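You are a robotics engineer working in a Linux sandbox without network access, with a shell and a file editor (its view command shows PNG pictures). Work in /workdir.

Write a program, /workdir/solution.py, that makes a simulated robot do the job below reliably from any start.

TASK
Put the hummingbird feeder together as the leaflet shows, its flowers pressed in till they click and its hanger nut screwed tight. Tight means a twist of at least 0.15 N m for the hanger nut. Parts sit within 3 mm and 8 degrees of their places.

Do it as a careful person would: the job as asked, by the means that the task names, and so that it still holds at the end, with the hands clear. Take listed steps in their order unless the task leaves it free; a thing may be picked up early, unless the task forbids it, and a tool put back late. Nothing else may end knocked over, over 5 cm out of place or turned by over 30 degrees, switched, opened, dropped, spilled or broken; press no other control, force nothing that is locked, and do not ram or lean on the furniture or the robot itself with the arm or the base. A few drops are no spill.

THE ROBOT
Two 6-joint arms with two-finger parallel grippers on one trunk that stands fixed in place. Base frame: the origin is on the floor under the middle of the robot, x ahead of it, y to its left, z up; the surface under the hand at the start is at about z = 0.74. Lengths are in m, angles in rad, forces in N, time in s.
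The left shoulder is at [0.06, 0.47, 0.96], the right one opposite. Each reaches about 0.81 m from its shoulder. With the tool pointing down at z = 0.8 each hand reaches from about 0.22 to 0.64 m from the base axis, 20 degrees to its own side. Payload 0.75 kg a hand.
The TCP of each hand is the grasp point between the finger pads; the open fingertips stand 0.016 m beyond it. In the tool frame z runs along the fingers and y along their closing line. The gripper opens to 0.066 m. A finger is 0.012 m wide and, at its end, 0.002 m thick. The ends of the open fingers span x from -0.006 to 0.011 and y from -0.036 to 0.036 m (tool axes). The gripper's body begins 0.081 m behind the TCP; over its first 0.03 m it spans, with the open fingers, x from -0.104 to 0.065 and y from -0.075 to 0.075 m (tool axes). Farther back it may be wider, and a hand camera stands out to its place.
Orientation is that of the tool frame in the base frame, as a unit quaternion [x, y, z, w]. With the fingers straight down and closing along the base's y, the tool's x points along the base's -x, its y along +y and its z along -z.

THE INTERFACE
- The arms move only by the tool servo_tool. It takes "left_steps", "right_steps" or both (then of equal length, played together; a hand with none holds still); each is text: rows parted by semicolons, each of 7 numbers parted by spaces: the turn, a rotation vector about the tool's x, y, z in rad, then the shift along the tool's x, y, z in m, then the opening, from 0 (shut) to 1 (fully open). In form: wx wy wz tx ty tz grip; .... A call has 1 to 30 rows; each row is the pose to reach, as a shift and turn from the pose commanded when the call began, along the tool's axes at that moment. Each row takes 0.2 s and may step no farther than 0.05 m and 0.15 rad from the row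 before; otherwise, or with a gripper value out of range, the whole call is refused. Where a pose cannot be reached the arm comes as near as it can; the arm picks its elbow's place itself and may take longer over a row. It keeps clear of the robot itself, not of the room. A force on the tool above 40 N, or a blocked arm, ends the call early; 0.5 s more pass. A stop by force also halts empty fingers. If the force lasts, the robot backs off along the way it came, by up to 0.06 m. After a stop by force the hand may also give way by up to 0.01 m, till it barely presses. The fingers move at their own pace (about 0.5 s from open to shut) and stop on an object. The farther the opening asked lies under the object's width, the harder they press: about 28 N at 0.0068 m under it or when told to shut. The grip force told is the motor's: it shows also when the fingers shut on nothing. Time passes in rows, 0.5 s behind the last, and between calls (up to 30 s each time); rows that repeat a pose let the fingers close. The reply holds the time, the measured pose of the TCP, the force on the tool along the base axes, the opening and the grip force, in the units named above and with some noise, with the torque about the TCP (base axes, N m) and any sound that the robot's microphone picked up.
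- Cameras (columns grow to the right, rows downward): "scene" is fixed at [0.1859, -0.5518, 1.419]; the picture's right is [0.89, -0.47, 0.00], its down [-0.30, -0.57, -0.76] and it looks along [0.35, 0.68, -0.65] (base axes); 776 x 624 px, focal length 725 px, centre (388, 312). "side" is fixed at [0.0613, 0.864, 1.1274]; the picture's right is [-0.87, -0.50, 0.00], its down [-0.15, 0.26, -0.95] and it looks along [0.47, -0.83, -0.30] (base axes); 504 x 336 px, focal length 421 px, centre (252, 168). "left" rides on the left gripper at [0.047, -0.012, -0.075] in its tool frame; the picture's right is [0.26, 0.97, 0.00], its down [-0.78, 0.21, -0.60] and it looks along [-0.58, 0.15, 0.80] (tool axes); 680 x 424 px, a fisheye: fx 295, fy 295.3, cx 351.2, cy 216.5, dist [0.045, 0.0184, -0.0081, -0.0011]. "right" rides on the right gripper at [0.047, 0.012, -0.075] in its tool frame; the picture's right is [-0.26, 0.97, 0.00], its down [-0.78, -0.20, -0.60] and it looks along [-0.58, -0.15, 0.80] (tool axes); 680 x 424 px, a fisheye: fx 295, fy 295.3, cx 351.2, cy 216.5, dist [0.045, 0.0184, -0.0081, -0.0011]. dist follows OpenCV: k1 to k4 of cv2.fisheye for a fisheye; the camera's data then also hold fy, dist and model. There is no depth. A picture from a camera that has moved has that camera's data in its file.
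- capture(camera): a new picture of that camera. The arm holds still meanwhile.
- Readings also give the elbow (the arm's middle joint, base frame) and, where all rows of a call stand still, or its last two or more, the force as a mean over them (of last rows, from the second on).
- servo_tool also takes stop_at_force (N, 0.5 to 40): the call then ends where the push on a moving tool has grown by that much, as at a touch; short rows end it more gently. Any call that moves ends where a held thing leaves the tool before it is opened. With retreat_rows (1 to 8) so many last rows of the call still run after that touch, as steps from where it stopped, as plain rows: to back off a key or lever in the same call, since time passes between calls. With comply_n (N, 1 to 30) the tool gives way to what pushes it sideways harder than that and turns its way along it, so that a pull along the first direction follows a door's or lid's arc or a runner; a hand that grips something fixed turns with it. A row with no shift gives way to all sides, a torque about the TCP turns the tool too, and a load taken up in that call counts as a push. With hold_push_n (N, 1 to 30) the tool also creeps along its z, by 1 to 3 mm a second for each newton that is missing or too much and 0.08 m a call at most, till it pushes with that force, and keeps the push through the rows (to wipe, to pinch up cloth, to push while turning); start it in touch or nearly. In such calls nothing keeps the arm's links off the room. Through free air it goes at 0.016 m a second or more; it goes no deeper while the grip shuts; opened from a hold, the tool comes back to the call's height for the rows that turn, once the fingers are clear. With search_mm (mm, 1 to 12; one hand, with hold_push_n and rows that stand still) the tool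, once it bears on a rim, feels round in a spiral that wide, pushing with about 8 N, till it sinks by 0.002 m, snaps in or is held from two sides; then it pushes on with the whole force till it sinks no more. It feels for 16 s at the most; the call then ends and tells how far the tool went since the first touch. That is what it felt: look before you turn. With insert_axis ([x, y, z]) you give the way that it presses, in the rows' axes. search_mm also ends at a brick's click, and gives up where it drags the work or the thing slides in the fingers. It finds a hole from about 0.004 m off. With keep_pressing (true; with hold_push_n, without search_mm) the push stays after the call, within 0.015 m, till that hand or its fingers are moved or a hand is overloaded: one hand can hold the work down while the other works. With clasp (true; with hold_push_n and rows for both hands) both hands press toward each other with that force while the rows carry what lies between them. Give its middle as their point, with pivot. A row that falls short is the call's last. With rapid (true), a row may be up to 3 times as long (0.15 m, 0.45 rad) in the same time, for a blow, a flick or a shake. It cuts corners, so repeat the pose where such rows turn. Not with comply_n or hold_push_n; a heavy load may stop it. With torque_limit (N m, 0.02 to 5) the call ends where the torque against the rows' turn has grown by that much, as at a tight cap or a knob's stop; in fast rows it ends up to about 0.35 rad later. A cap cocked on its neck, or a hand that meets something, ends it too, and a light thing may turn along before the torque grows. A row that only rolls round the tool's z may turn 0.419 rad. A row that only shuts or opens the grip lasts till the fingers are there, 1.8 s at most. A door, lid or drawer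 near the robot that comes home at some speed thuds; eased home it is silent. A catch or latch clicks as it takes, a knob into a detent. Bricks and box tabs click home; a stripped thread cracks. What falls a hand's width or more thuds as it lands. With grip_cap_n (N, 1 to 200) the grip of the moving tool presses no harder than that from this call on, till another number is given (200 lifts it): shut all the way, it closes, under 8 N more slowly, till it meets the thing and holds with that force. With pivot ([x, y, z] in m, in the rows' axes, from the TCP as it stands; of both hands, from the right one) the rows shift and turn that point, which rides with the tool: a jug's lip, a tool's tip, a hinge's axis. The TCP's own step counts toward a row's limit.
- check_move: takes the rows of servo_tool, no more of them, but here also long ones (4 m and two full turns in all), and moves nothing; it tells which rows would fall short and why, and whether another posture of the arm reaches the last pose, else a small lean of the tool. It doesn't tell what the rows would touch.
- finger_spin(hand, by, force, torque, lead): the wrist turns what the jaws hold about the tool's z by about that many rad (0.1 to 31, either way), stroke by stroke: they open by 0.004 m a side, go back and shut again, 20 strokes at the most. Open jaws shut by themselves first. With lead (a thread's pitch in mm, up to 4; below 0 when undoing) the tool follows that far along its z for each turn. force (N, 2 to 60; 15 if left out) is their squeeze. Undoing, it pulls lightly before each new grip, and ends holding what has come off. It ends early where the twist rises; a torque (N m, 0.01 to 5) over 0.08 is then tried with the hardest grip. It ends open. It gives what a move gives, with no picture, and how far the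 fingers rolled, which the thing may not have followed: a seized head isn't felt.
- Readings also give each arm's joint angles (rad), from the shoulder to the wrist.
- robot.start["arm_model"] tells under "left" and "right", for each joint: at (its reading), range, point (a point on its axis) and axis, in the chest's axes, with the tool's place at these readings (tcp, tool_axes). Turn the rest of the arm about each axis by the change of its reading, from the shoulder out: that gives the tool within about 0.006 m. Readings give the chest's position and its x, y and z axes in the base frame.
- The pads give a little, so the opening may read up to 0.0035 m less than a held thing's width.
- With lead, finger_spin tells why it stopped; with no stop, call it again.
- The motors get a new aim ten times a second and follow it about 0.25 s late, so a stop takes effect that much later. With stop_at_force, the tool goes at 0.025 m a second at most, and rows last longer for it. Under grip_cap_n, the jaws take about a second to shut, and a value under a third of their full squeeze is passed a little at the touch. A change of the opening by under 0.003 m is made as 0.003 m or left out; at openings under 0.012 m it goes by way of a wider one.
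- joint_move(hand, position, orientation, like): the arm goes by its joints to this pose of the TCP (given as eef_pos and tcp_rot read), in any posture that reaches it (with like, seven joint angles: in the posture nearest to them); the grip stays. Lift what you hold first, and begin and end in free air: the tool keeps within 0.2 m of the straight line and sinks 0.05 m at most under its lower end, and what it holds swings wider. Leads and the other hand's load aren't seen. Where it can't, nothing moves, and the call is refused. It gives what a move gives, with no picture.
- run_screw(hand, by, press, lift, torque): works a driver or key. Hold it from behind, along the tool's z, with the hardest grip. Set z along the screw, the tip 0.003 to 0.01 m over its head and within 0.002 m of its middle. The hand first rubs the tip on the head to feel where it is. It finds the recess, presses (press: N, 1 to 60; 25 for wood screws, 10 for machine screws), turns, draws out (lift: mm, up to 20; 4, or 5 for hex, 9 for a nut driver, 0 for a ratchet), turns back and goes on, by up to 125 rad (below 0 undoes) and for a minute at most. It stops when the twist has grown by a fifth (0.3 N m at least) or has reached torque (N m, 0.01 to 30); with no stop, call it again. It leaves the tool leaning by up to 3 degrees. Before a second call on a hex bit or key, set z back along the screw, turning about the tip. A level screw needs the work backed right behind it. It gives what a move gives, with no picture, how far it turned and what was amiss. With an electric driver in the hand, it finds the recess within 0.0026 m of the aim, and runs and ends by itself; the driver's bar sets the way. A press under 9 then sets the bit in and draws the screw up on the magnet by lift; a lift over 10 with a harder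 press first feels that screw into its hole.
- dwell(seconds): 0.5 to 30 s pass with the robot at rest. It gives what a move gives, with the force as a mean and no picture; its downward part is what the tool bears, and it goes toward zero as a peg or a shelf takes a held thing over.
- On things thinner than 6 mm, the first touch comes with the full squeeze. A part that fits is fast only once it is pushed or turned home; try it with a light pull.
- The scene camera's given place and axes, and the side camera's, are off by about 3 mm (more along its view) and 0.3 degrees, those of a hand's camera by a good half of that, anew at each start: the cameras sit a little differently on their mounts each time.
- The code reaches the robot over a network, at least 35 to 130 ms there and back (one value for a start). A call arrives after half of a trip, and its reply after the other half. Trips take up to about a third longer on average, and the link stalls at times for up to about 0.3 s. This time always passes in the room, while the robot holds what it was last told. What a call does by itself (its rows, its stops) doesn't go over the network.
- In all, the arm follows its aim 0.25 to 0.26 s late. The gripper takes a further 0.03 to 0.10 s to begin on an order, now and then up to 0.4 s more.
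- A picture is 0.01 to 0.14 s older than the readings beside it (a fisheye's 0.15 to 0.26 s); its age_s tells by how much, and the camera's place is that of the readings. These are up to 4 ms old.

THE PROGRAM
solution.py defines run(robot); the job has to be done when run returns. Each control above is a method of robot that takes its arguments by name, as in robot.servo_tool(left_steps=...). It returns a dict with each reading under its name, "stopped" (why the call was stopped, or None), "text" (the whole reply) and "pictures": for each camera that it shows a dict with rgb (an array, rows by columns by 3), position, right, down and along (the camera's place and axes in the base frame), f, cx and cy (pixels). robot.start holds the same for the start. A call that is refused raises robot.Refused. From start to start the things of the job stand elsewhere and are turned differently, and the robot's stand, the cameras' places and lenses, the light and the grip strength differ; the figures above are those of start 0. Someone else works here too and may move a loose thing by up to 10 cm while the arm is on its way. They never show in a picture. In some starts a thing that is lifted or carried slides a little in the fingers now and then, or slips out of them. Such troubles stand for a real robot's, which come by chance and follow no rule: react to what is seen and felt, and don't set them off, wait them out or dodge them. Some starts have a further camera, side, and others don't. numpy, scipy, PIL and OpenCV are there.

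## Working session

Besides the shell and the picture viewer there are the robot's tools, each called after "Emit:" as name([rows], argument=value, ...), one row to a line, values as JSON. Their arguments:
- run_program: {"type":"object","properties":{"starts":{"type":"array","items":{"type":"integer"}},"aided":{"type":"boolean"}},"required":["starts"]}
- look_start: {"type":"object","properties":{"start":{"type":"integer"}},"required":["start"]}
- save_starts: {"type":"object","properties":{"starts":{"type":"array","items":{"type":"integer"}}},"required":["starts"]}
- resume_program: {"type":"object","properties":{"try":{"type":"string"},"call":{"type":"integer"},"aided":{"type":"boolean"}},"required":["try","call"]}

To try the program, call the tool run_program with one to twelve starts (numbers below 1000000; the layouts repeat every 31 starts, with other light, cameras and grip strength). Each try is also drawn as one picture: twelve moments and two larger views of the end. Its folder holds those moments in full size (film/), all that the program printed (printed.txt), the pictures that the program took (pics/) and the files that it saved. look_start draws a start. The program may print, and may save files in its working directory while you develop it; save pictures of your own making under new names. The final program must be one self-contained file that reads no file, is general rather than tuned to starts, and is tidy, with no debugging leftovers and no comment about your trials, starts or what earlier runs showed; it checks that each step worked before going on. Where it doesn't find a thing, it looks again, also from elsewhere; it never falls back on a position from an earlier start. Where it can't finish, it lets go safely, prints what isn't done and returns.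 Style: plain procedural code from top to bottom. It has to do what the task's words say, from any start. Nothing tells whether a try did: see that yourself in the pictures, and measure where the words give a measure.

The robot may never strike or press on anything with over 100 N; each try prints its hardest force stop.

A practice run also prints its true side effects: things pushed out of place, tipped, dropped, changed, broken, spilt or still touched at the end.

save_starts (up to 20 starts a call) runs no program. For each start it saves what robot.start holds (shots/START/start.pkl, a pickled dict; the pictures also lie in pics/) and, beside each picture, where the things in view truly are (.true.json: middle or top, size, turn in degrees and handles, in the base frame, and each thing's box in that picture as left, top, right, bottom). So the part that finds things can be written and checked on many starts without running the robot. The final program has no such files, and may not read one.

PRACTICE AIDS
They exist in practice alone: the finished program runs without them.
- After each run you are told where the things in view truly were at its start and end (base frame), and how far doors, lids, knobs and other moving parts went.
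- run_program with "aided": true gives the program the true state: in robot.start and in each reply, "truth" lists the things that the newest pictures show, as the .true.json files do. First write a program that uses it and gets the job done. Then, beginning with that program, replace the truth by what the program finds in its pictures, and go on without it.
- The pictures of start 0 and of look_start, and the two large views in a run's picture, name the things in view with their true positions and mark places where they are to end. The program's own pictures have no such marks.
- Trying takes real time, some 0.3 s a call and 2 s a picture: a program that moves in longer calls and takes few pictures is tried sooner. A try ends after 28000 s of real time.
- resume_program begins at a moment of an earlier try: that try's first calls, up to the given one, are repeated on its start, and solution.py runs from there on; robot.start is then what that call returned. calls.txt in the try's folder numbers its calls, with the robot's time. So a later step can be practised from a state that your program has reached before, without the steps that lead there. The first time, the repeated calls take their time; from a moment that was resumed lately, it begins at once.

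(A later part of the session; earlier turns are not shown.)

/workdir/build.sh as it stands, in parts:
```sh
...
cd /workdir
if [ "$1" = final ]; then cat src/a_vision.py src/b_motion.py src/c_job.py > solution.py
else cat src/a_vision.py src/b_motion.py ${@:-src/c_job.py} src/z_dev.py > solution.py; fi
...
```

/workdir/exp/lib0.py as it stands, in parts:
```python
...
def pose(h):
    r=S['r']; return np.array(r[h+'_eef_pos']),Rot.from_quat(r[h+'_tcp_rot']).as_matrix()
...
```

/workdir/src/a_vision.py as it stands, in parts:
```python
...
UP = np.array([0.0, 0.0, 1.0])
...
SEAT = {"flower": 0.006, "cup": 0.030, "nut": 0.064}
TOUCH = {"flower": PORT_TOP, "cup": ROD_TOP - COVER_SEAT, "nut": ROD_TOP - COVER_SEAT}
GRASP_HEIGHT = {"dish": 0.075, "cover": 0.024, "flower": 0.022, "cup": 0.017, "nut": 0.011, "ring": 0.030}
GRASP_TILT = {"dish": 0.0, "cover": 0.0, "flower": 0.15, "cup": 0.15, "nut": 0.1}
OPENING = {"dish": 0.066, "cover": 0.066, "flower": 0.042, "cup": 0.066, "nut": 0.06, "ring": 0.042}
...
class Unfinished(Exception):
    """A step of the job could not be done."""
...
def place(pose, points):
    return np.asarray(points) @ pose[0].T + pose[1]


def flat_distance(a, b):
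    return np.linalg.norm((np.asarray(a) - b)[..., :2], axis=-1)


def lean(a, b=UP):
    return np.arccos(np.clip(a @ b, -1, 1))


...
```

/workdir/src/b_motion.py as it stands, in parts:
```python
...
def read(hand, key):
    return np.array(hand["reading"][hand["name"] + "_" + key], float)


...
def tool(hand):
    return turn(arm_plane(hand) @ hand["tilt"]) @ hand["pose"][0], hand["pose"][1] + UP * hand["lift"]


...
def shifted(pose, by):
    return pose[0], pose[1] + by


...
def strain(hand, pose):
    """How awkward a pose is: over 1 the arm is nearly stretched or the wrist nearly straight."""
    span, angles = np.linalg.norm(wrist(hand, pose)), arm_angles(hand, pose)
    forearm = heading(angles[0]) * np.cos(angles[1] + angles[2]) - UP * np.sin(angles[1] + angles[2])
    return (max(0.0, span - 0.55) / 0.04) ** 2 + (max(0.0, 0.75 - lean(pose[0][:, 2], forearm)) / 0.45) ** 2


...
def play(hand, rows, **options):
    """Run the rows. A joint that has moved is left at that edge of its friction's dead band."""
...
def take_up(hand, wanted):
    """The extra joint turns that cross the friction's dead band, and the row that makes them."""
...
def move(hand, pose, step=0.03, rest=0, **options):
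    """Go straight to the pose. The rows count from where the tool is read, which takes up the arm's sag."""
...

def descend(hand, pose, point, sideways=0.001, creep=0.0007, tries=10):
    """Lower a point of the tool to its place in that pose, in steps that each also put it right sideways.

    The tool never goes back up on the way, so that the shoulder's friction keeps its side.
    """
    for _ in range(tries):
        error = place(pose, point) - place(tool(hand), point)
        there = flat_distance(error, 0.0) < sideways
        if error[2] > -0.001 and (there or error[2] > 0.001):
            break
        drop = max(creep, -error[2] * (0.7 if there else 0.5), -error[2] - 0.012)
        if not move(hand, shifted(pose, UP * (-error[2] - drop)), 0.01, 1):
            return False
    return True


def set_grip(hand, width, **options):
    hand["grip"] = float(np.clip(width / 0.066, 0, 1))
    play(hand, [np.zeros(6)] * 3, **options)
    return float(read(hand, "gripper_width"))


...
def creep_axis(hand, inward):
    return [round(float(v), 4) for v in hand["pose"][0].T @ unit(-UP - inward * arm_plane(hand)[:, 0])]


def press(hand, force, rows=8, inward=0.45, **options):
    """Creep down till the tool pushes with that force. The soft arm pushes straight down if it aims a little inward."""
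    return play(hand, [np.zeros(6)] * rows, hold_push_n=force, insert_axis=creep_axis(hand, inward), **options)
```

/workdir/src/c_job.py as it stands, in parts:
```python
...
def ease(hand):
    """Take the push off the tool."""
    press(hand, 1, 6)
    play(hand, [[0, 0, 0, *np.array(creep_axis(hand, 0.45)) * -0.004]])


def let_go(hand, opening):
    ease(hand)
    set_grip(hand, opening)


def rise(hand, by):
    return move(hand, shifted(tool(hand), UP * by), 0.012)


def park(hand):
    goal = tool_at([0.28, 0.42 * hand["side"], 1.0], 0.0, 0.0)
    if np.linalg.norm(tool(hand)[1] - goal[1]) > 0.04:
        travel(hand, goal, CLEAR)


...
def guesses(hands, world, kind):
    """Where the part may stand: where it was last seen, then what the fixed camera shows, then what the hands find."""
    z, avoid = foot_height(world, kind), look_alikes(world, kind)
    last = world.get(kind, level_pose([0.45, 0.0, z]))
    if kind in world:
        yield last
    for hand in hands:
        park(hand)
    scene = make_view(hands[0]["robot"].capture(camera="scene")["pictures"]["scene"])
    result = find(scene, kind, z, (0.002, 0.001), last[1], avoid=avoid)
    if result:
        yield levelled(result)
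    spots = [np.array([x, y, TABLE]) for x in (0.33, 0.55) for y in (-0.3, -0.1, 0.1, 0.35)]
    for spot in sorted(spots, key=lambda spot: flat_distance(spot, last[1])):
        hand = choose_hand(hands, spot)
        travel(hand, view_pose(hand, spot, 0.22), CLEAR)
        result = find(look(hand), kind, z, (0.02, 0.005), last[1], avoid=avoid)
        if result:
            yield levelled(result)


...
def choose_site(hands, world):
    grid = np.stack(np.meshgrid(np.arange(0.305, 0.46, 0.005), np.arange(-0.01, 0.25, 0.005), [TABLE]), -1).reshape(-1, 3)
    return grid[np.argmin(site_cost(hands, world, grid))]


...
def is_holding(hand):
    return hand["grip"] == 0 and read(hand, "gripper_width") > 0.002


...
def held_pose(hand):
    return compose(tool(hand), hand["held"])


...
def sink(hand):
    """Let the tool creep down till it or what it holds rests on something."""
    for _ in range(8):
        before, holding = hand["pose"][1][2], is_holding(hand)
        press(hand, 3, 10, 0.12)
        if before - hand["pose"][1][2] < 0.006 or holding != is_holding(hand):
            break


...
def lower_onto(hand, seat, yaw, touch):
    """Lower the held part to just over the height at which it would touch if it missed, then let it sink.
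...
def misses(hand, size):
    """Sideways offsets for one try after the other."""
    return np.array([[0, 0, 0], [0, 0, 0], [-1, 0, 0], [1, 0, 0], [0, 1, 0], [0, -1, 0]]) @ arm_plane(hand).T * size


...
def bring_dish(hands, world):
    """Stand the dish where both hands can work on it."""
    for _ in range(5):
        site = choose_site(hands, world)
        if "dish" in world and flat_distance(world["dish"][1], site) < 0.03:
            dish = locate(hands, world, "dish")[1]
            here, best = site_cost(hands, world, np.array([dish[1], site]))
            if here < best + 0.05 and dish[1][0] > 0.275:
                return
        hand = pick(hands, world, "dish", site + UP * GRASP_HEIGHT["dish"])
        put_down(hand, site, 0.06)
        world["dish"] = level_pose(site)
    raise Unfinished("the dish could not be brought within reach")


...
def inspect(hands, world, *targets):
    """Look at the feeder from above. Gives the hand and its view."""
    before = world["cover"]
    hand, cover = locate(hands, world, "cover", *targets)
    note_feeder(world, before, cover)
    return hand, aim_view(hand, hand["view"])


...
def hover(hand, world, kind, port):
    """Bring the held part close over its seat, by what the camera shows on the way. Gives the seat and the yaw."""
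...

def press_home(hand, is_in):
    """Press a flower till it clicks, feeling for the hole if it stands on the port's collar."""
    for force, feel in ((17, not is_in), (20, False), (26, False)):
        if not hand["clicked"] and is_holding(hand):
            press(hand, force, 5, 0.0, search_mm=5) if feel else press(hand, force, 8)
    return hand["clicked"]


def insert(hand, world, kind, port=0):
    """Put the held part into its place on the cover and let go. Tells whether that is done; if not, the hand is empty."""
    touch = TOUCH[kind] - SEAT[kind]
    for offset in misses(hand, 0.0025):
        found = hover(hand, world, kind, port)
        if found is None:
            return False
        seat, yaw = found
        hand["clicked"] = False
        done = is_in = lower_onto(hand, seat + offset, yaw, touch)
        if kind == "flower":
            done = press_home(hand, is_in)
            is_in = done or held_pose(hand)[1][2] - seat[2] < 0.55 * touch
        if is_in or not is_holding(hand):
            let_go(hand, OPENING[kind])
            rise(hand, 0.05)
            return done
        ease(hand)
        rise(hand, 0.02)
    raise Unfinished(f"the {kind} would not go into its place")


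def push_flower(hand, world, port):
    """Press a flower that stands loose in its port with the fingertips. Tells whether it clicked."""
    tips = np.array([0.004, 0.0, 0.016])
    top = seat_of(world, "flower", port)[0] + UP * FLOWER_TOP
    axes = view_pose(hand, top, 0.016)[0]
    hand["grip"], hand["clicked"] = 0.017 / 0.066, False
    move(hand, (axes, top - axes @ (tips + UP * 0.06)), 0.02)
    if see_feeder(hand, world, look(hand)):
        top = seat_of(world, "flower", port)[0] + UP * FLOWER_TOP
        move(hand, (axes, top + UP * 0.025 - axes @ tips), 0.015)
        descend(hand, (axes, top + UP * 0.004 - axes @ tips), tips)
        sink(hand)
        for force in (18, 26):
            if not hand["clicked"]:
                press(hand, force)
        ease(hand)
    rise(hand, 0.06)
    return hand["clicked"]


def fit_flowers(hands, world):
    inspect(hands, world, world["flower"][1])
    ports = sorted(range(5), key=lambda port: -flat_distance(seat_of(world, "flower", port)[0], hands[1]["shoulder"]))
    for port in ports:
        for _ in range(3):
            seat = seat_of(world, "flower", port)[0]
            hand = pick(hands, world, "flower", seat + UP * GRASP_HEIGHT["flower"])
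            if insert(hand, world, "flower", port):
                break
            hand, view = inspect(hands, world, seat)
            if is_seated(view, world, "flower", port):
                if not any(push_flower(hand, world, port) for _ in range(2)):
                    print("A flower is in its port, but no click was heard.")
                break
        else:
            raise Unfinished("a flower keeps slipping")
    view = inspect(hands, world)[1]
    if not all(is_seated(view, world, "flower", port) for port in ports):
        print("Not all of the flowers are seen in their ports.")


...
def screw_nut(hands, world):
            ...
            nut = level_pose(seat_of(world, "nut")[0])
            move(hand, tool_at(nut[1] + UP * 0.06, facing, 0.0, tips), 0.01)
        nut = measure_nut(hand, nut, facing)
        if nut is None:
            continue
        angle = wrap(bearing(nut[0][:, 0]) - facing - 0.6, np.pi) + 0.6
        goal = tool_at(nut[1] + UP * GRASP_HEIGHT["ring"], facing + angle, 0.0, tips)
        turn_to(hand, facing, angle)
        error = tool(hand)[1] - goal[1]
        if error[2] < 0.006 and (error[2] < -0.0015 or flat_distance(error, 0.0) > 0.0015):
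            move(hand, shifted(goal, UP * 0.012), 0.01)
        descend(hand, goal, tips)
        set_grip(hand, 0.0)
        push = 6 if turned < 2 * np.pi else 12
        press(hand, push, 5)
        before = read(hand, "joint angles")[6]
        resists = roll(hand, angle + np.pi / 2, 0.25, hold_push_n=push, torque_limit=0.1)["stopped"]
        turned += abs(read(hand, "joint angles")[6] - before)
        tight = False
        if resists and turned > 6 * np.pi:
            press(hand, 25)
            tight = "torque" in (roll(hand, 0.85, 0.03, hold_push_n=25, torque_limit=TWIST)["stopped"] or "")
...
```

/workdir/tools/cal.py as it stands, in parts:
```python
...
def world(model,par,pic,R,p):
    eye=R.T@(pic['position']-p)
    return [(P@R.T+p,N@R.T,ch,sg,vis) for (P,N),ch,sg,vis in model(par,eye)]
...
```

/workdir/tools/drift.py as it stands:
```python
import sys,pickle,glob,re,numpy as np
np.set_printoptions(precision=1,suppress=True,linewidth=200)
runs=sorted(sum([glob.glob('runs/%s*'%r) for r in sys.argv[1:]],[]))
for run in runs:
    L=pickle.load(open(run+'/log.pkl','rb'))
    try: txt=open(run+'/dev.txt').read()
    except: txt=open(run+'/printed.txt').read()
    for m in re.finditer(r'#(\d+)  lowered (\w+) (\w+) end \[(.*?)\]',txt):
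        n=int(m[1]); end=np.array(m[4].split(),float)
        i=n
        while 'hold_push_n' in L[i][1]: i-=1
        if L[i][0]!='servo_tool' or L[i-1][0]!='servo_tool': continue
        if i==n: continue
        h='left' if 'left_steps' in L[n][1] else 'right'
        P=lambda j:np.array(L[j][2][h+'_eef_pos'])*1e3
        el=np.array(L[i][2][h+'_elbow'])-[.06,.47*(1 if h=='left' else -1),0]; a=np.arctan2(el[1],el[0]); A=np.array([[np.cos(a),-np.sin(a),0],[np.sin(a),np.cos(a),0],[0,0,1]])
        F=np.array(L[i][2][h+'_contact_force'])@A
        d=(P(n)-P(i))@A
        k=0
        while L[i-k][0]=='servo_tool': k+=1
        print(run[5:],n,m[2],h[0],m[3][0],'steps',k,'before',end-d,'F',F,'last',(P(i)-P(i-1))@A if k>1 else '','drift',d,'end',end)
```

```bash
cd /workdir && cp -r src src_029 && python3 - <<'E'
import re
b=open('src/b_motion.py').read(); c=open('src/c_job.py').read(); a=open('src/a_vision.py').read()
def rep(s,old,new):
    assert s.count(old)==1,(s.count(old),old); return s.replace(old,new)
b=rep(b,'''    """How awkward a pose is: over 1 the arm is nearly stretched or the wrist nearly straight."""''','''    """How awkward a pose is: over 1 the arm is nearly stretched, the wrist nearly straight or the gripper at the trunk."""''')
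b=rep(b,'''    return (max(0.0, span - 0.55) / 0.04) ** 2 + (max(0.0, 0.75 - lean(pose[0][:, 2], forearm)) / 0.45) ** 2
''','''    back = place(pose, [[0.08, 0.075, -0.1], [0.08, -0.075, -0.1]])[:, 0].min()
    excess = [(span - 0.55) / 0.04, (0.75 - lean(pose[0][:, 2], forearm)) / 0.45, (0.16 - back) / 0.02]
    return (np.maximum(0.0, excess) ** 2).sum()
''')
old=b[b.index('def descend('):b.index('def set_grip(')]
b=rep(b,old,'''def descend(hand, pose, point, sideways=0.001):
    """Lower a point of the tool to its place in that pose, in steps that each also put it right sideways.

    The steps all go down, so that the shoulder's friction keeps its side. After an overshoot they begin anew.
    """
    for step in range(18):
        error = place(pose, point) - place(tool(hand), point)
        height, off = -error[2], flat_distance(error, 0.0) / sideways
        if step < 9 and height < (-0.001 if off > 2 else -0.002):
            height = 0.012
        elif height < (0.001 if off < 1 else -0.001):
            break
        else:
            height = min(height - 0.0007, height * (0.3 if off < 1 else 0.5), 0.012)
        if not move(hand, shifted(pose, UP * height), 0.01, 1):
            return False
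    return True


''')
b=rep(b,'''    return play(hand, [np.zeros(6)] * rows, hold_push_n=force, insert_axis=creep_axis(hand, inward), **options)''',
'''    return play(hand, [row] * rows, hold_push_n=force, insert_axis=creep_axis(hand, inward), **options)''')
b=rep(b,'def press(hand, force, rows=8, inward=0.45, **options):','def press(hand, force, rows=8, inward=0.45, row=np.zeros(6), **options):')
c=rep(c,'''    for _ in range(8):
        before, holding = hand["pose"][1][2], is_holding(hand)
        press(hand, 3, 10, 0.12)
''','''    row = take_up(hand, np.array([0.0, 1.0, 1.0]))[1]
    for step in range(8):
        before, holding = hand["pose"][1][2], is_holding(hand)
        press(hand, 3, 10, 0.07, row * (step == 0))
''')
c=rep(c,'np.arange(0.305, 0.46, 0.005)','np.arange(0.325, 0.46, 0.005)')
c=rep(c,'dish[1][0] > 0.275','dish[1][0] > 0.3')
old=c[c.index('def press_home('):c.index('def push_flower(')]
c=rep(c,old,'''def press_home(hand, is_in):
    """Press a flower till it clicks, feeling for the hole if it stands on the port's collar."""
    press(hand, 17) if is_in else press(hand, 17, 5, 0.0, search_mm=5)
    if not hand["clicked"] and is_holding(hand):
        press(hand, 21)
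    return hand["clicked"]


def insert(hand, world, kind, port=0):
    """Put the held part into its place on the cover and let go. Tells whether that is done; if not, the hand is empty."""
    touch = TOUCH[kind] - SEAT[kind]
    for attempt, offset in enumerate(misses(hand, 0.0025)):
        found = hover(hand, world, kind, port)
        if found is None:
            return False
        seat, yaw = found
        hand["clicked"] = False
        done = is_in = lower_onto(hand, seat + offset, yaw, touch)
        if kind == "flower" and (is_in or attempt > 0):
            done = press_home(hand, is_in)
            is_in = done or held_pose(hand)[1][2] - seat[2] < 0.55 * touch
        if is_in or not is_holding(hand):
            let_go(hand, OPENING[kind])
            rise(hand, 0.05)
            return done
        ease(hand)
        rise(hand, 0.02)
    raise Unfinished(f"the {kind} would not go into its place")


''')
c=rep(c,'''    inspect(hands, world, world["flower"][1])
''','''    for hand in hands:
        inspect([hand], world)
        if hand is hands[0]:
            park(hand)
''')
c=rep(c,'''        error = tool(hand)[1] - goal[1]
        if error[2] < 0.006 and (error[2] < -0.0015 or flat_distance(error, 0.0) > 0.0015):
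            move(hand, shifted(goal, UP * 0.012), 0.01)
''','''        error = tool(hand)[1] - goal[1]
        if error[2] < 0.006 and flat_distance(error, 0.0) > 0.0015:
            move(hand, shifted(goal, UP * 0.012), 0.01)
''')
c=rep(c,'push = 6 if turned < 2 * np.pi else 12','push = 6 if turned < 2 * np.pi else 12 if turned < 9.5 * np.pi else 18')
a=rep(a,'"flower": 0.022,','"flower": 0.0225,')
open('src/b_motion.py','w').write(b); open('src/c_job.py','w').write(c); open('src/a_vision.py','w').write(a)
E
./build.sh
```

```text
1290 solution.py
```

Emit:
run_program(starts=[6,7,8,9], aided=true)

```text
start 6: the program ran to its end; ended at 816 s after 570 calls; force stops 0; side effects: none; picture: runs/033_start6/film.png
truly, at the start (base frame, m): feeder dish middle [0.521, 0.058, 0.789], turned -74.0 degrees; feeder cover middle [0.499, 0.366, 0.755], turned -69.0 degrees; ant moat cup middle [0.58, -0.104, 0.754], turned -103.0 degrees; flower port middle [0.45, -0.099, 0.761], turned -77.0 degrees; flower port middle [0.46, -0.145, 0.761], turned -77.0 degrees; flower port middle [0.47, -0.191, 0.761], turned -77.0 degrees; flower port middle [0.48, -0.237, 0.761], turned -77.0 degrees; flower port middle [0.491, -0.283, 0.761], turned -77.0 degrees; hanger nut middle [0.57, -0.176, 0.766], turned -62.0 degrees; flower holder middle [0.47, -0.191, 0.749], turned -77.0 degrees
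truly, at the end (base frame, m): feeder dish middle [0.312, -0.011, 0.789], turned -74.0 degrees; feeder cover middle [0.312, -0.01, 0.782], turned -112.0 degrees; ant moat cup middle [0.313, -0.01, 0.811], turned -114.0 degrees; flower port middle [0.316, 0.044, 0.784], turned -44.0 degrees; flower port middle [0.364, 0.003, 0.784], turned -48.0 degrees; flower port middle [0.262, 0.01, 0.784], turned -40.0 degrees; flower port middle [0.341, -0.056, 0.784], turned -41.0 degrees; flower port middle [0.277, -0.052, 0.784], turned -41.0 degrees; hanger nut middle [0.312, -0.011, 0.852], turned -30.0 degrees; flower holder middle [0.468, -0.192, 0.749], turned -78.0 degrees
The feeder is put together.
END rel 44 dish -74

start 7: the program ran to its end; ended at 775 s after 537 calls; force stops 0; side effects: none; picture: runs/033_start7/film.png
truly, at the start (base frame, m): feeder dish middle [0.506, 0.091, 0.789], turned -103.0 degrees; feeder cover middle [0.505, 0.359, 0.755], turned -100.0 degrees; ant moat cup middle [0.603, -0.114, 0.754], turned -99.0 degrees; flower port middle [0.356, -0.025, 0.761], turned -90.0 degrees; flower port middle [0.356, -0.072, 0.761], turned -90.0 degrees; flower port middle [0.356, -0.119, 0.761], turned -90.0 degrees; flower port middle [0.356, -0.166, 0.761], turned -90.0 degrees; flower port middle [0.356, -0.213, 0.761], turned -90.0 degrees; hanger nut middle [0.587, -0.2, 0.766], turned -77.0 degrees; flower holder middle [0.356, -0.119, 0.749], turned -90.0 degrees
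truly, at the end (base frame, m): feeder dish middle [0.303, 0.158, 0.789], turned -103.0 degrees; feeder cover middle [0.303, 0.158, 0.782], turned -132.0 degrees; ant moat cup middle [0.303, 0.158, 0.811], turned -47.0 degrees; flower port middle [0.325, 0.207, 0.784], turned -61.0 degrees; flower port middle [0.263, 0.194, 0.784], turned 11.0 degrees; flower port middle [0.357, 0.152, 0.784], turned 11.0 degrees; flower port middle [0.256, 0.131, 0.784], turned 13.0 degrees; flower port middle [0.314, 0.105, 0.784], turned 14.0 degrees; hanger nut middle [0.303, 0.158, 0.852], turned -114.0 degrees; flower holder middle [0.354, -0.114, 0.749], turned -90.0 degrees
The feeder is put together.
END rel -11 dish -103

start 8: the program ran to its end; ended at 829 s after 590 calls; force stops 0; side effects: none; picture: runs/033_start8/film.png
truly, at the start (base frame, m): feeder dish middle [0.466, 0.103, 0.789], turned -92.0 degrees; feeder cover middle [0.507, 0.394, 0.755], turned -111.0 degrees; ant moat cup middle [0.569, -0.058, 0.754], turned -92.0 degrees; flower port middle [0.382, -0.057, 0.761], turned -89.0 degrees; flower port middle [0.382, -0.104, 0.761], turned -89.0 degrees; flower port middle [0.383, -0.151, 0.761], turned -89.0 degrees; flower port middle [0.383, -0.198, 0.761], turned -89.0 degrees; flower port middle [0.384, -0.245, 0.761], turned -89.0 degrees; hanger nut middle [0.525, -0.138, 0.766], turned -106.0 degrees; flower holder middle [0.383, -0.151, 0.749], turned -89.0 degrees
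truly, at the end (base frame, m): feeder dish middle [0.305, 0.095, 0.789], turned -106.0 degrees; feeder cover middle [0.306, 0.094, 0.782], turned -150.0 degrees; ant moat cup middle [0.305, 0.094, 0.811], turned -87.0 degrees; flower port middle [0.342, 0.135, 0.784], turned -5.0 degrees; flower port middle [0.278, 0.141, 0.784], turned -4.0 degrees; flower port middle [0.355, 0.073, 0.784], turned -7.0 degrees; flower port middle [0.253, 0.083, 0.784], turned -7.0 degrees; flower port middle [0.301, 0.04, 0.784], turned -79.0 degrees; hanger nut middle [0.305, 0.095, 0.852], turned -130.0 degrees; flower holder middle [0.381, -0.151, 0.749], turned -90.0 degrees
#17  reach dish tilt 2 FAILED sc 0.03
   [34 servo_tool] stopped in row 6 (left hand): the held thing left the tool; the commanded pose is now the measured one
The feeder is put together.
END rel -24 dish -106

start 9: the program ran to its end; ended at 812 s after 544 calls; force stops 0; side effects: none; picture: runs/033_start9/film.png
truly, at the start (base frame, m): feeder dish middle [0.499, 0.145, 0.789], turned -91.0 degrees; feeder cover middle [0.518, 0.378, 0.755], turned -91.0 degrees; ant moat cup middle [0.609, -0.116, 0.754], turned -105.0 degrees; flower port middle [0.513, -0.08, 0.761], turned -98.0 degrees; flower port middle [0.506, -0.127, 0.761], turned -98.0 degrees; flower port middle [0.5, -0.173, 0.761], turned -98.0 degrees; flower port middle [0.493, -0.22, 0.761], turned -98.0 degrees; flower port middle [0.486, -0.266, 0.761], turned -98.0 degrees; hanger nut middle [0.655, -0.216, 0.766], turned -118.0 degrees; flower holder middle [0.5, -0.173, 0.749], turned -98.0 degrees
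truly, at the end (base frame, m): feeder dish middle [0.317, -0.003, 0.789], turned -119.0 degrees; feeder cover middle [0.317, -0.003, 0.782], turned -147.0 degrees; ant moat cup middle [0.317, -0.003, 0.811], turned -112.0 degrees; flower port middle [0.351, 0.039, 0.784], turned -68.0 degrees; flower port middle [0.288, 0.042, 0.784], turned -75.0 degrees; flower port middle [0.368, -0.022, 0.784], turned -73.0 degrees; flower port middle [0.265, -0.018, 0.784], turned -75.0 degrees; flower port middle [0.315, -0.057, 0.784], turned -77.0 degrees; hanger nut middle [0.317, -0.003, 0.852], turned -160.0 degrees; flower holder middle [0.495, -0.177, 0.749], turned -99.0 degrees
The feeder is put together.
END rel -41 dish -119
```

```bash
cd /workdir; head -30 runs/033_start8/dev.txt | cut -c1-200; for s in 6 7 8 9; do echo "== $s"; tail -12 runs/033_start$s/dev.txt | cut -c1-160; done; python3 tools/drift.py 033 | grep -v cover | cut -c1-170
```

```text
#8 locate holder right [ 390.1 -175.3  733.7] sc 0.61 true [ 383. -151.  740.] tilt0 lift 0.0 tilt [0. 0.]
== state survey at call 8
#13 locate dish left [465.8 100.8 740. ] sc 0.62 true [466. 103. 740.] tilt0 lift 0.3 tilt [-1.   0.6]
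#17  reach dish tilt 2 FAILED sc 0.03
#21 locate dish left [495.2 151.8 740. ] sc 0.68 true [496. 154. 740.] tilt0 lift 0.5 tilt [-1.   0.5]
#29  reach dish tilt 0 [3.7 0.2 7.8] sc 0.86
#32  refit dish w4.6 True d[-0.3  0.2 -0.7] rot[-0.  -0.1 -0. ] sc 0.45 / cover 
   [34 servo_tool] stopped in row 6 (left hand): the held thing left the tool; the commanded pose is now the measured one
#40 locate dish left [426.6 114.8 740. ] sc 0.64 true [427. 117. 740.] tilt0 lift 0.2 tilt [-1.   0.5]
#43 locate dish left [426.5 114.9 740. ] sc 0.61 true [427. 117. 740.] tilt0 lift 0.6 tilt [-0.9  0.5]
#51  reach dish tilt 0 [ 2.1 -0.6  9.2] sc 0.76
#54  refit dish w4.6 True d[-1.4  0.3 -1.9] rot[-0.1 -0.4 -0. ] sc 0.45 / cover 
#68 locate dish left [322.9  68.4 740. ] sc 0.73 true [324.  72. 740.] tilt0 lift 0.0 tilt [-1.   0.5]
#76 locate cover left [507.7 392.5 740. ] sc 0.90 true [507. 394. 740.] tilt0 lift 1.4 tilt [-1.3  0.5]
#89  reach cover tilt 0 [ 1.1 -0.2  7.2] sc 0.78
#92  refit cover w29.4 True d[ 0.4  0.2 -0.1] rot[ 0.  -0.  -0.4] sc 0.69 / cover 0.69
#98  refit cover w28.3 True d[-0.2  0.3  5. ] rot[-0.1  1.5 -8.6] sc 0.74 / cover 0.74
#98  hover est [-0.4  6.2 98.8] tilt 3.6 true [ 1.   5.3 90. ] tilt 4 ERR cover [-1.5  0.9  8.8]
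#107  lowered cover True end [-4.1 -0.4  0.2]
== state fit_cover at call 111
#114 locate cover left [319.9  74.  767. ] sc 0.87 true [320.  77. 767.] tilt0 lift 1.7 tilt [-0.8  0.7]
#117 locate cover right [326.2  72.1 767. ] sc 0.91 true [320.  77. 767.] tilt0 lift 9.6 tilt [ 5.  -2.8]
#120 locate flower left [380.9 -61.1 747.4] sc 0.90 0.17 true [382. -57. 749.] tilt0 lift 1.7 tilt [-0.8  0.7]
#130  reach flower tilt 20 [ 1.8 -1.3  8. ] sc 0.61 0.22
#133  refit flower w22.6 True d[-0.3  0.1  0. ] rot[0.2 0.  0.4] sc 0.62 / cover 
#136  refit flower w22.6 True d[-0.2  0.  -0.1] rot[0.1 0.  0.1] sc 0.63 / cover 0.75
#138  refit flower w22.6 True d[-0.2  0.1 -0. ] rot[0.1 0.  0.2] sc 0.57 / cover 0.70
#138  hover est [ 0.9  3.1 33.6] tilt 0.5 true [ 0.9  2.1 33. ] tilt 1 ERR flower [-0.   1.   0.6]
#145  lowered flower True end [ 1.3  1.3 -0.2]
   [146 servo_tool] heard: snap
== 6
#514  nut [313.2 -11.9 828.6] yaw 151/151.0 sc 0.74 true [312. -10. 827.] tilt0 rel -136 dish -73
#531   roll 3.13 j7 1.59 z872.3 Fz 14.0 Tz 0.19 w0.2 g23
#537  nut [313.5 -11.5 827.8] yaw 151/150.0 sc 0.69 true [312. -10. 826.] tilt0 rel 42 dish -72
#545   roll 3.13 j7 1.59 z871.2 Fz 19.8 Tz 0.10 w0.2 g23
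#551  nut [313.  -11.7 827.5] yaw 150/150.0 sc 0.72 true [312. -10. 826.] tilt0 rel -137 dish -73
   [562 servo_tool] stopped in row 14 (right hand): the torque grew by the amount asked; the commanded pose is now the measured one
#562   roll 3.12 j7 1.49 z868.7 Fz 0.8 Tz -0.12 w3.2 g23
   [564 servo_tool] stopped in row 7 (right hand): the torque grew by the amount asked; the commanded pose is now the measured one
#564   roll 0.85 j7 1.63 z866.8 Fz 5.0 Tz 0.00 w4.3 g23
== state screw_nut at call 568
The feeder is put together.
END rel 44 dish -74
== 7
#495  nut [309.3 160.9 828.1] yaw 37/40.0 sc 0.77 true [306. 155. 827.] tilt0 rel 144 dish -104
#504   roll 3.14 j7 -1.61 z872.2 Fz 13.1 Tz 0.12 w2.7 g33
#510  nut [308.  162.7 827.2] yaw 41/43.0 sc 0.69 true [305. 157. 826.] tilt0 rel -33 dish -104
#514   roll 3.21 j7 -1.60 z869.9 Fz 17.6 Tz 0.11 w2.9 g33
#520  nut [307.6 163.7 827. ] yaw 38/41.0 sc 0.70 true [304. 158. 826.] tilt0 rel 145 dish -104
   [529 servo_tool] stopped in row 12 (left hand): the torque grew by the amount asked; the commanded pose is now the measured one
#529   roll 3.16 j7 -1.13 z871.6 Fz 0.7 Tz -0.10 w0.0 g31
   [531 servo_tool] stopped in row 4 (left hand): the torque grew by the amount asked; the commanded pose is now the measured one
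#531   roll 0.85 j7 -1.18 z871.2 Fz -0.1 Tz -0.04 w0.0 g31
== state screw_nut at call 535
The feeder is put together.
END rel -11 dish -103
== 8
#542  nut [307.2  85.5 827.3] yaw 38/34.0 sc 0.71 true [308.  88. 827.] tilt0 rel 142 dish -108
#551   roll 3.23 j7 -1.53 z872.6 Fz 14.8 Tz 0.15 w0.0 g33
#557  nut [305.8  89.4 826.5] yaw 40/35.0 sc 0.74 true [307.  92. 826.] tilt0 rel -38 dish -107
#566   roll 3.26 j7 -1.53 z871.6 Fz 20.9 Tz 0.25 w0.0 g32
#572  nut [303.9  94.5 826.5] yaw 37/35.0 sc 0.75 true [304.  97. 826.] tilt0 rel 140 dish -105
   [582 servo_tool] stopped in row 13 (left hand): the torque grew by the amount asked; the commanded pose is now the measured one
#582   roll 3.20 j7 -1.20 z870.2 Fz 0.9 Tz -0.10 w2.9 g33
   [584 servo_tool] stopped in row 4 (left hand): the torque grew by the amount asked; the commanded pose is now the measured one
#584   roll 0.85 j7 -1.26 z868.9 Fz 3.5 Tz 0.00 w3.2 g33
== state screw_nut at call 588
The feeder is put together.
END rel -24 dish -106
== 9
#497  nut [316.   -5.5 825.3] yaw 152/152.0 sc 0.74 true [315.  -6. 827.] tilt0 rel 87 dish -115
#506   roll 3.15 j7 1.57 z871.2 Fz 12.8 Tz 0.10 w3.1 g27
#512  nut [316.4  -5.1 824.9] yaw 155/156.0 sc 0.65 true [315.  -6. 826.] tilt0 rel -88 dish -116
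#522   roll 3.21 j7 1.56 z869.9 Fz 21.8 Tz 0.11 w3.1 g27
#528  nut [316.7  -5.  824.6] yaw 154/154.0 sc 0.64 true [316.  -6. 826.] tilt0 rel 90 dish -116
   [536 servo_tool] stopped in row 10 (right hand): the torque grew by the amount asked; the commanded pose is now the measured one
#536   roll 3.18 j7 0.50 z870.9 Fz 2.2 Tz -0.10 w3.1 g27
   [538 servo_tool] stopped in row 11 (right hand): the torque grew by the amount asked; the commanded pose is now the measured one
#538   roll 0.85 j7 0.78 z868.2 Fz 1.2 Tz -0.02 w3.4 g27
== state screw_nut at call 542
The feeder is put together.
END rel -41 dish -119
033_start6 109 flower r T steps 3 before [ 0.1  0.3 12. ] F [ 3.5 -0.3  2.3] last [-0.4 -0.2 -1.3] drift [  0.9   0.1 -11.8] end [1.  0.4 0.2]
033_start6 144 flower r F steps 4 before [ 0.8  0.1 11.8] F [ 1.1 -1.   2.2] last [ 1.6 -0.8 -0.5] drift [ 2.3  0.3 -3. ] end [3.1 0.4 8.8]
033_start6 160 flower r F steps 10 before [-1.   1.2 10.2] F [-7.4  0.6  2.1] last [-0.4  0.5 -1.4] drift [ 3.  -0.3 -2.3] end [2.  0.9 7.9]
033_start6 194 flower r T steps 5 before [ 0.2 -0.2 12. ] F [-4.8 -0.6  2.1] last [0.1 0.8 0. ] drift [ -0.1   0.8 -11. ] end [0.1 0.6 1. ]
033_start6 232 flower r T steps 6 before [0.4 0.6 9.8] F [1.1 0.2 2.3] last [-0.7  0.1 -0.6] drift [ 0.  0. -9.] end [0.4 0.6 0.8]
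033_start6 269 flower r T steps 4 before [ 0.4 -0.  10.3] F [-5.5 -0.   1.5] last [ 1.   0.2 -0.5] drift [  0.6   0.4 -10. ] end [1.  0.4 0.3]
033_start6 319 cup r T steps 9 before [ 0.7  1.  42.3] F [11.7  1.6 -2.1] last [-0.   0.1 -1.7] drift [ -0.8  -2.2 -41.5] end [-0.1 -1.2  0.8]
033_start6 367 nut r T steps 13 before [-2.2 -0.4  8. ] F [-11.2   0.4   0.4] last [-1.3 -1.5 -2.2] drift [ 1.7 -1.3 -7.4] end [-0.5 -1.7  0.6]
033_start7 113 flower l T steps 4 before [ 0.2  0.2 11.5] F [ 0.8 -0.6  2.8] last [ 1.4 -0.1 -0.9] drift [  1.5   0.4 -13.7] end [ 1.7  0.6 -2.2]
033_start7 145 flower l T steps 5 before [-0.3 -0.3 10.1] F [-6.4 -0.4  1.3] last [ 0.7 -0.3 -1.4] drift [ 1.6 -0.3 -8.8] end [ 1.3 -0.6  1.3]
033_start7 179 flower l T steps 6 before [-0.5  0.7 10.8] F [-8.9 -0.4  1.1] last [-0.1 -0.2 -1.5] drift [  0.8  -0.1 -10.2] end [0.3 0.6 0.6]
033_start7 217 flower r F steps 9 before [-2.3  0.6  9.5] F [-10.4   0.9   1.4] last [-2.7  0.4 -5.9] drift [ 2.2  0.1 -0.8] end [-0.1  0.7  8.7]
033_start7 236 flower r T steps 12 before [-0.2 -1.1  7.6] F [18.2  0.4 -2.7] last [-0.7  0.4 -3.7] drift [ 2.1  0.3 -7. ] end [ 1.9 -0.8  0.6]
033_start7 274 flower r T steps 10 before [-0.  -0.1 11.2] F [-8.  0.  1.] last [-1.9  0.3 -5.2] drift [  2.5  -0.  -12.8] end [ 2.5 -0.1 -1.6]
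033_start7 320 cup r T steps 12 before [-1.3  0.2 39.7] F [15.7 -0.4 -1.5] last [-2.5 -0.4 -4. ] drift [ -0.4   0.4 -38.4] end [-1.7  0.6  1.3]
033_start7 358 nut r T steps 5 before [ 0.5 -0.4 11. ] F [-12.6  -0.3   0.7] last [ 1.3 -2.1  1.6] drift [  3.   -0.3 -10. ] end [ 3.5 -0.7  1. ]
033_start8 145 flower l T steps 5 before [-0.3 -0.1 10. ] F [-7.3  0.1  1.7] last [-0.3  0.7 -1.7] drift [  1.6   1.4 -10.2] end [ 1.3  1.3 -0.2]
033_start8 177 flower l T steps 4 before [-1.1  0.7 10.1] F [-7.2 -0.2  1.5] last [-2.   0.4 -1.9] drift [ 0.3 -0.  -9.3] end [-0.8  0.7  0.8]
033_start8 213 flower r T steps 8 before [ 0.2 -1.   9.8] F [-16.7   0.    1.3] last [-0.4 -0.  -0.7] drift [ 1.6 -0.4 -8.7] end [ 1.8 -1.4  1.1]
033_start8 245 flower r T steps 5 before [-1.2  0.3  9.6] F [0.5 0.3 0.9] last [-2.2 -0.2 -4.2] drift [ 2.   0.1 -8.9] end [0.8 0.4 0.7]
033_start8 282 flower r F steps 11 before [-1.7 -0.3  7.8] F [-2.1  0.1  5.2] last [ -3.4  -0.4 -12. ] drift [ 0.1  0.  -0.2] end [-1.6 -0.3  7.6]
033_start8 297 flower r T steps 8 before [ 0.9  0.2 12.1] F [1.2 0.1 1.4] last [ 1.6 -0.3 -1.5] drift [  1.5  -0.5 -11.8] end [ 2.4 -0.3  0.3]
033_start8 341 cup r T steps 11 before [-1.1  1.9 40.3] F [13.8  1.4 -2.1] last [-2.1  0.6 -3.3] drift [ -1.8  -1.5 -38.6] end [-2.9  0.4  1.7]
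033_start8 392 nut r T steps 14 before [-0.8 -0.3  8.4] F [-7.2 -0.3  0.7] last [-0.2  0.3 -1.2] drift [ 2.9  0.4 -8. ] end [2.1 0.1 0.4]
033_start9 112 flower r T steps 9 before [ 0.6 -0.3  8.1] F [14.3 -0.4 -2.8] last [-1.  -1.3 -3.4] drift [ 1.7 -0.5 -9.9] end [ 2.3 -0.8 -1.8]
033_start9 148 flower r F steps 6 before [ 0.9 -0.5 10.6] F [ 1.3 -0.6  2. ] last [ 0.5 -1.4 -0.2] drift [ 1.5  0.2 -1.5] end [ 2.4 -0.3  9.1]
033_start9 160 flower r T steps 5 before [-0.1  0.3 11.9] F [-0.5 -0.2  2.4] last [-1.3  0.  -0.9] drift [ 0.4  0.3 -9.4] end [0.3 0.6 2.5]
033_start9 191 flower r T steps 3 before [ 0.5  0.3 11.4] F [-10.6  -0.4   1.4] last [ 0.4  0.6 -2.8] drift [  1.1  -0.1 -10.8] end [1.6 0.2 0.6]
033_start9 227 flower r T steps 4 before [ 0.2 -0.4 11.1] F [ 9.8 -0.3 -2.4] last [ 0.6 -0.2 -1. ] drift [  0.4   0.3 -10.4] end [ 0.6 -0.1  0.7]
033_start9 259 flower r T steps 5 before [-1.3 -0.5  9.6] F [10.2  0.2 -1.7] last [-2.3  0.1 -3.3] drift [ 0.2  0.8 -7.1] end [-1.1  0.3  2.5]
033_start9 300 cup r T steps 5 before [ 0.7  0.3 44.8] F [-8.7  0.4  0.5] last [ 1.1 -0.4  1.5] drift [ -0.   -0.2 -43.1] end [0.7 0.1 1.7]
033_start9 332 nut r T steps 4 before [-0.3  0.3 10.6] F [ 0.8 -0.4  2.7] last [ 0.2 -0.  -3. ] drift [-0.3 -2.1 -9.6] end [-0.6 -1.8  1. ]
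```

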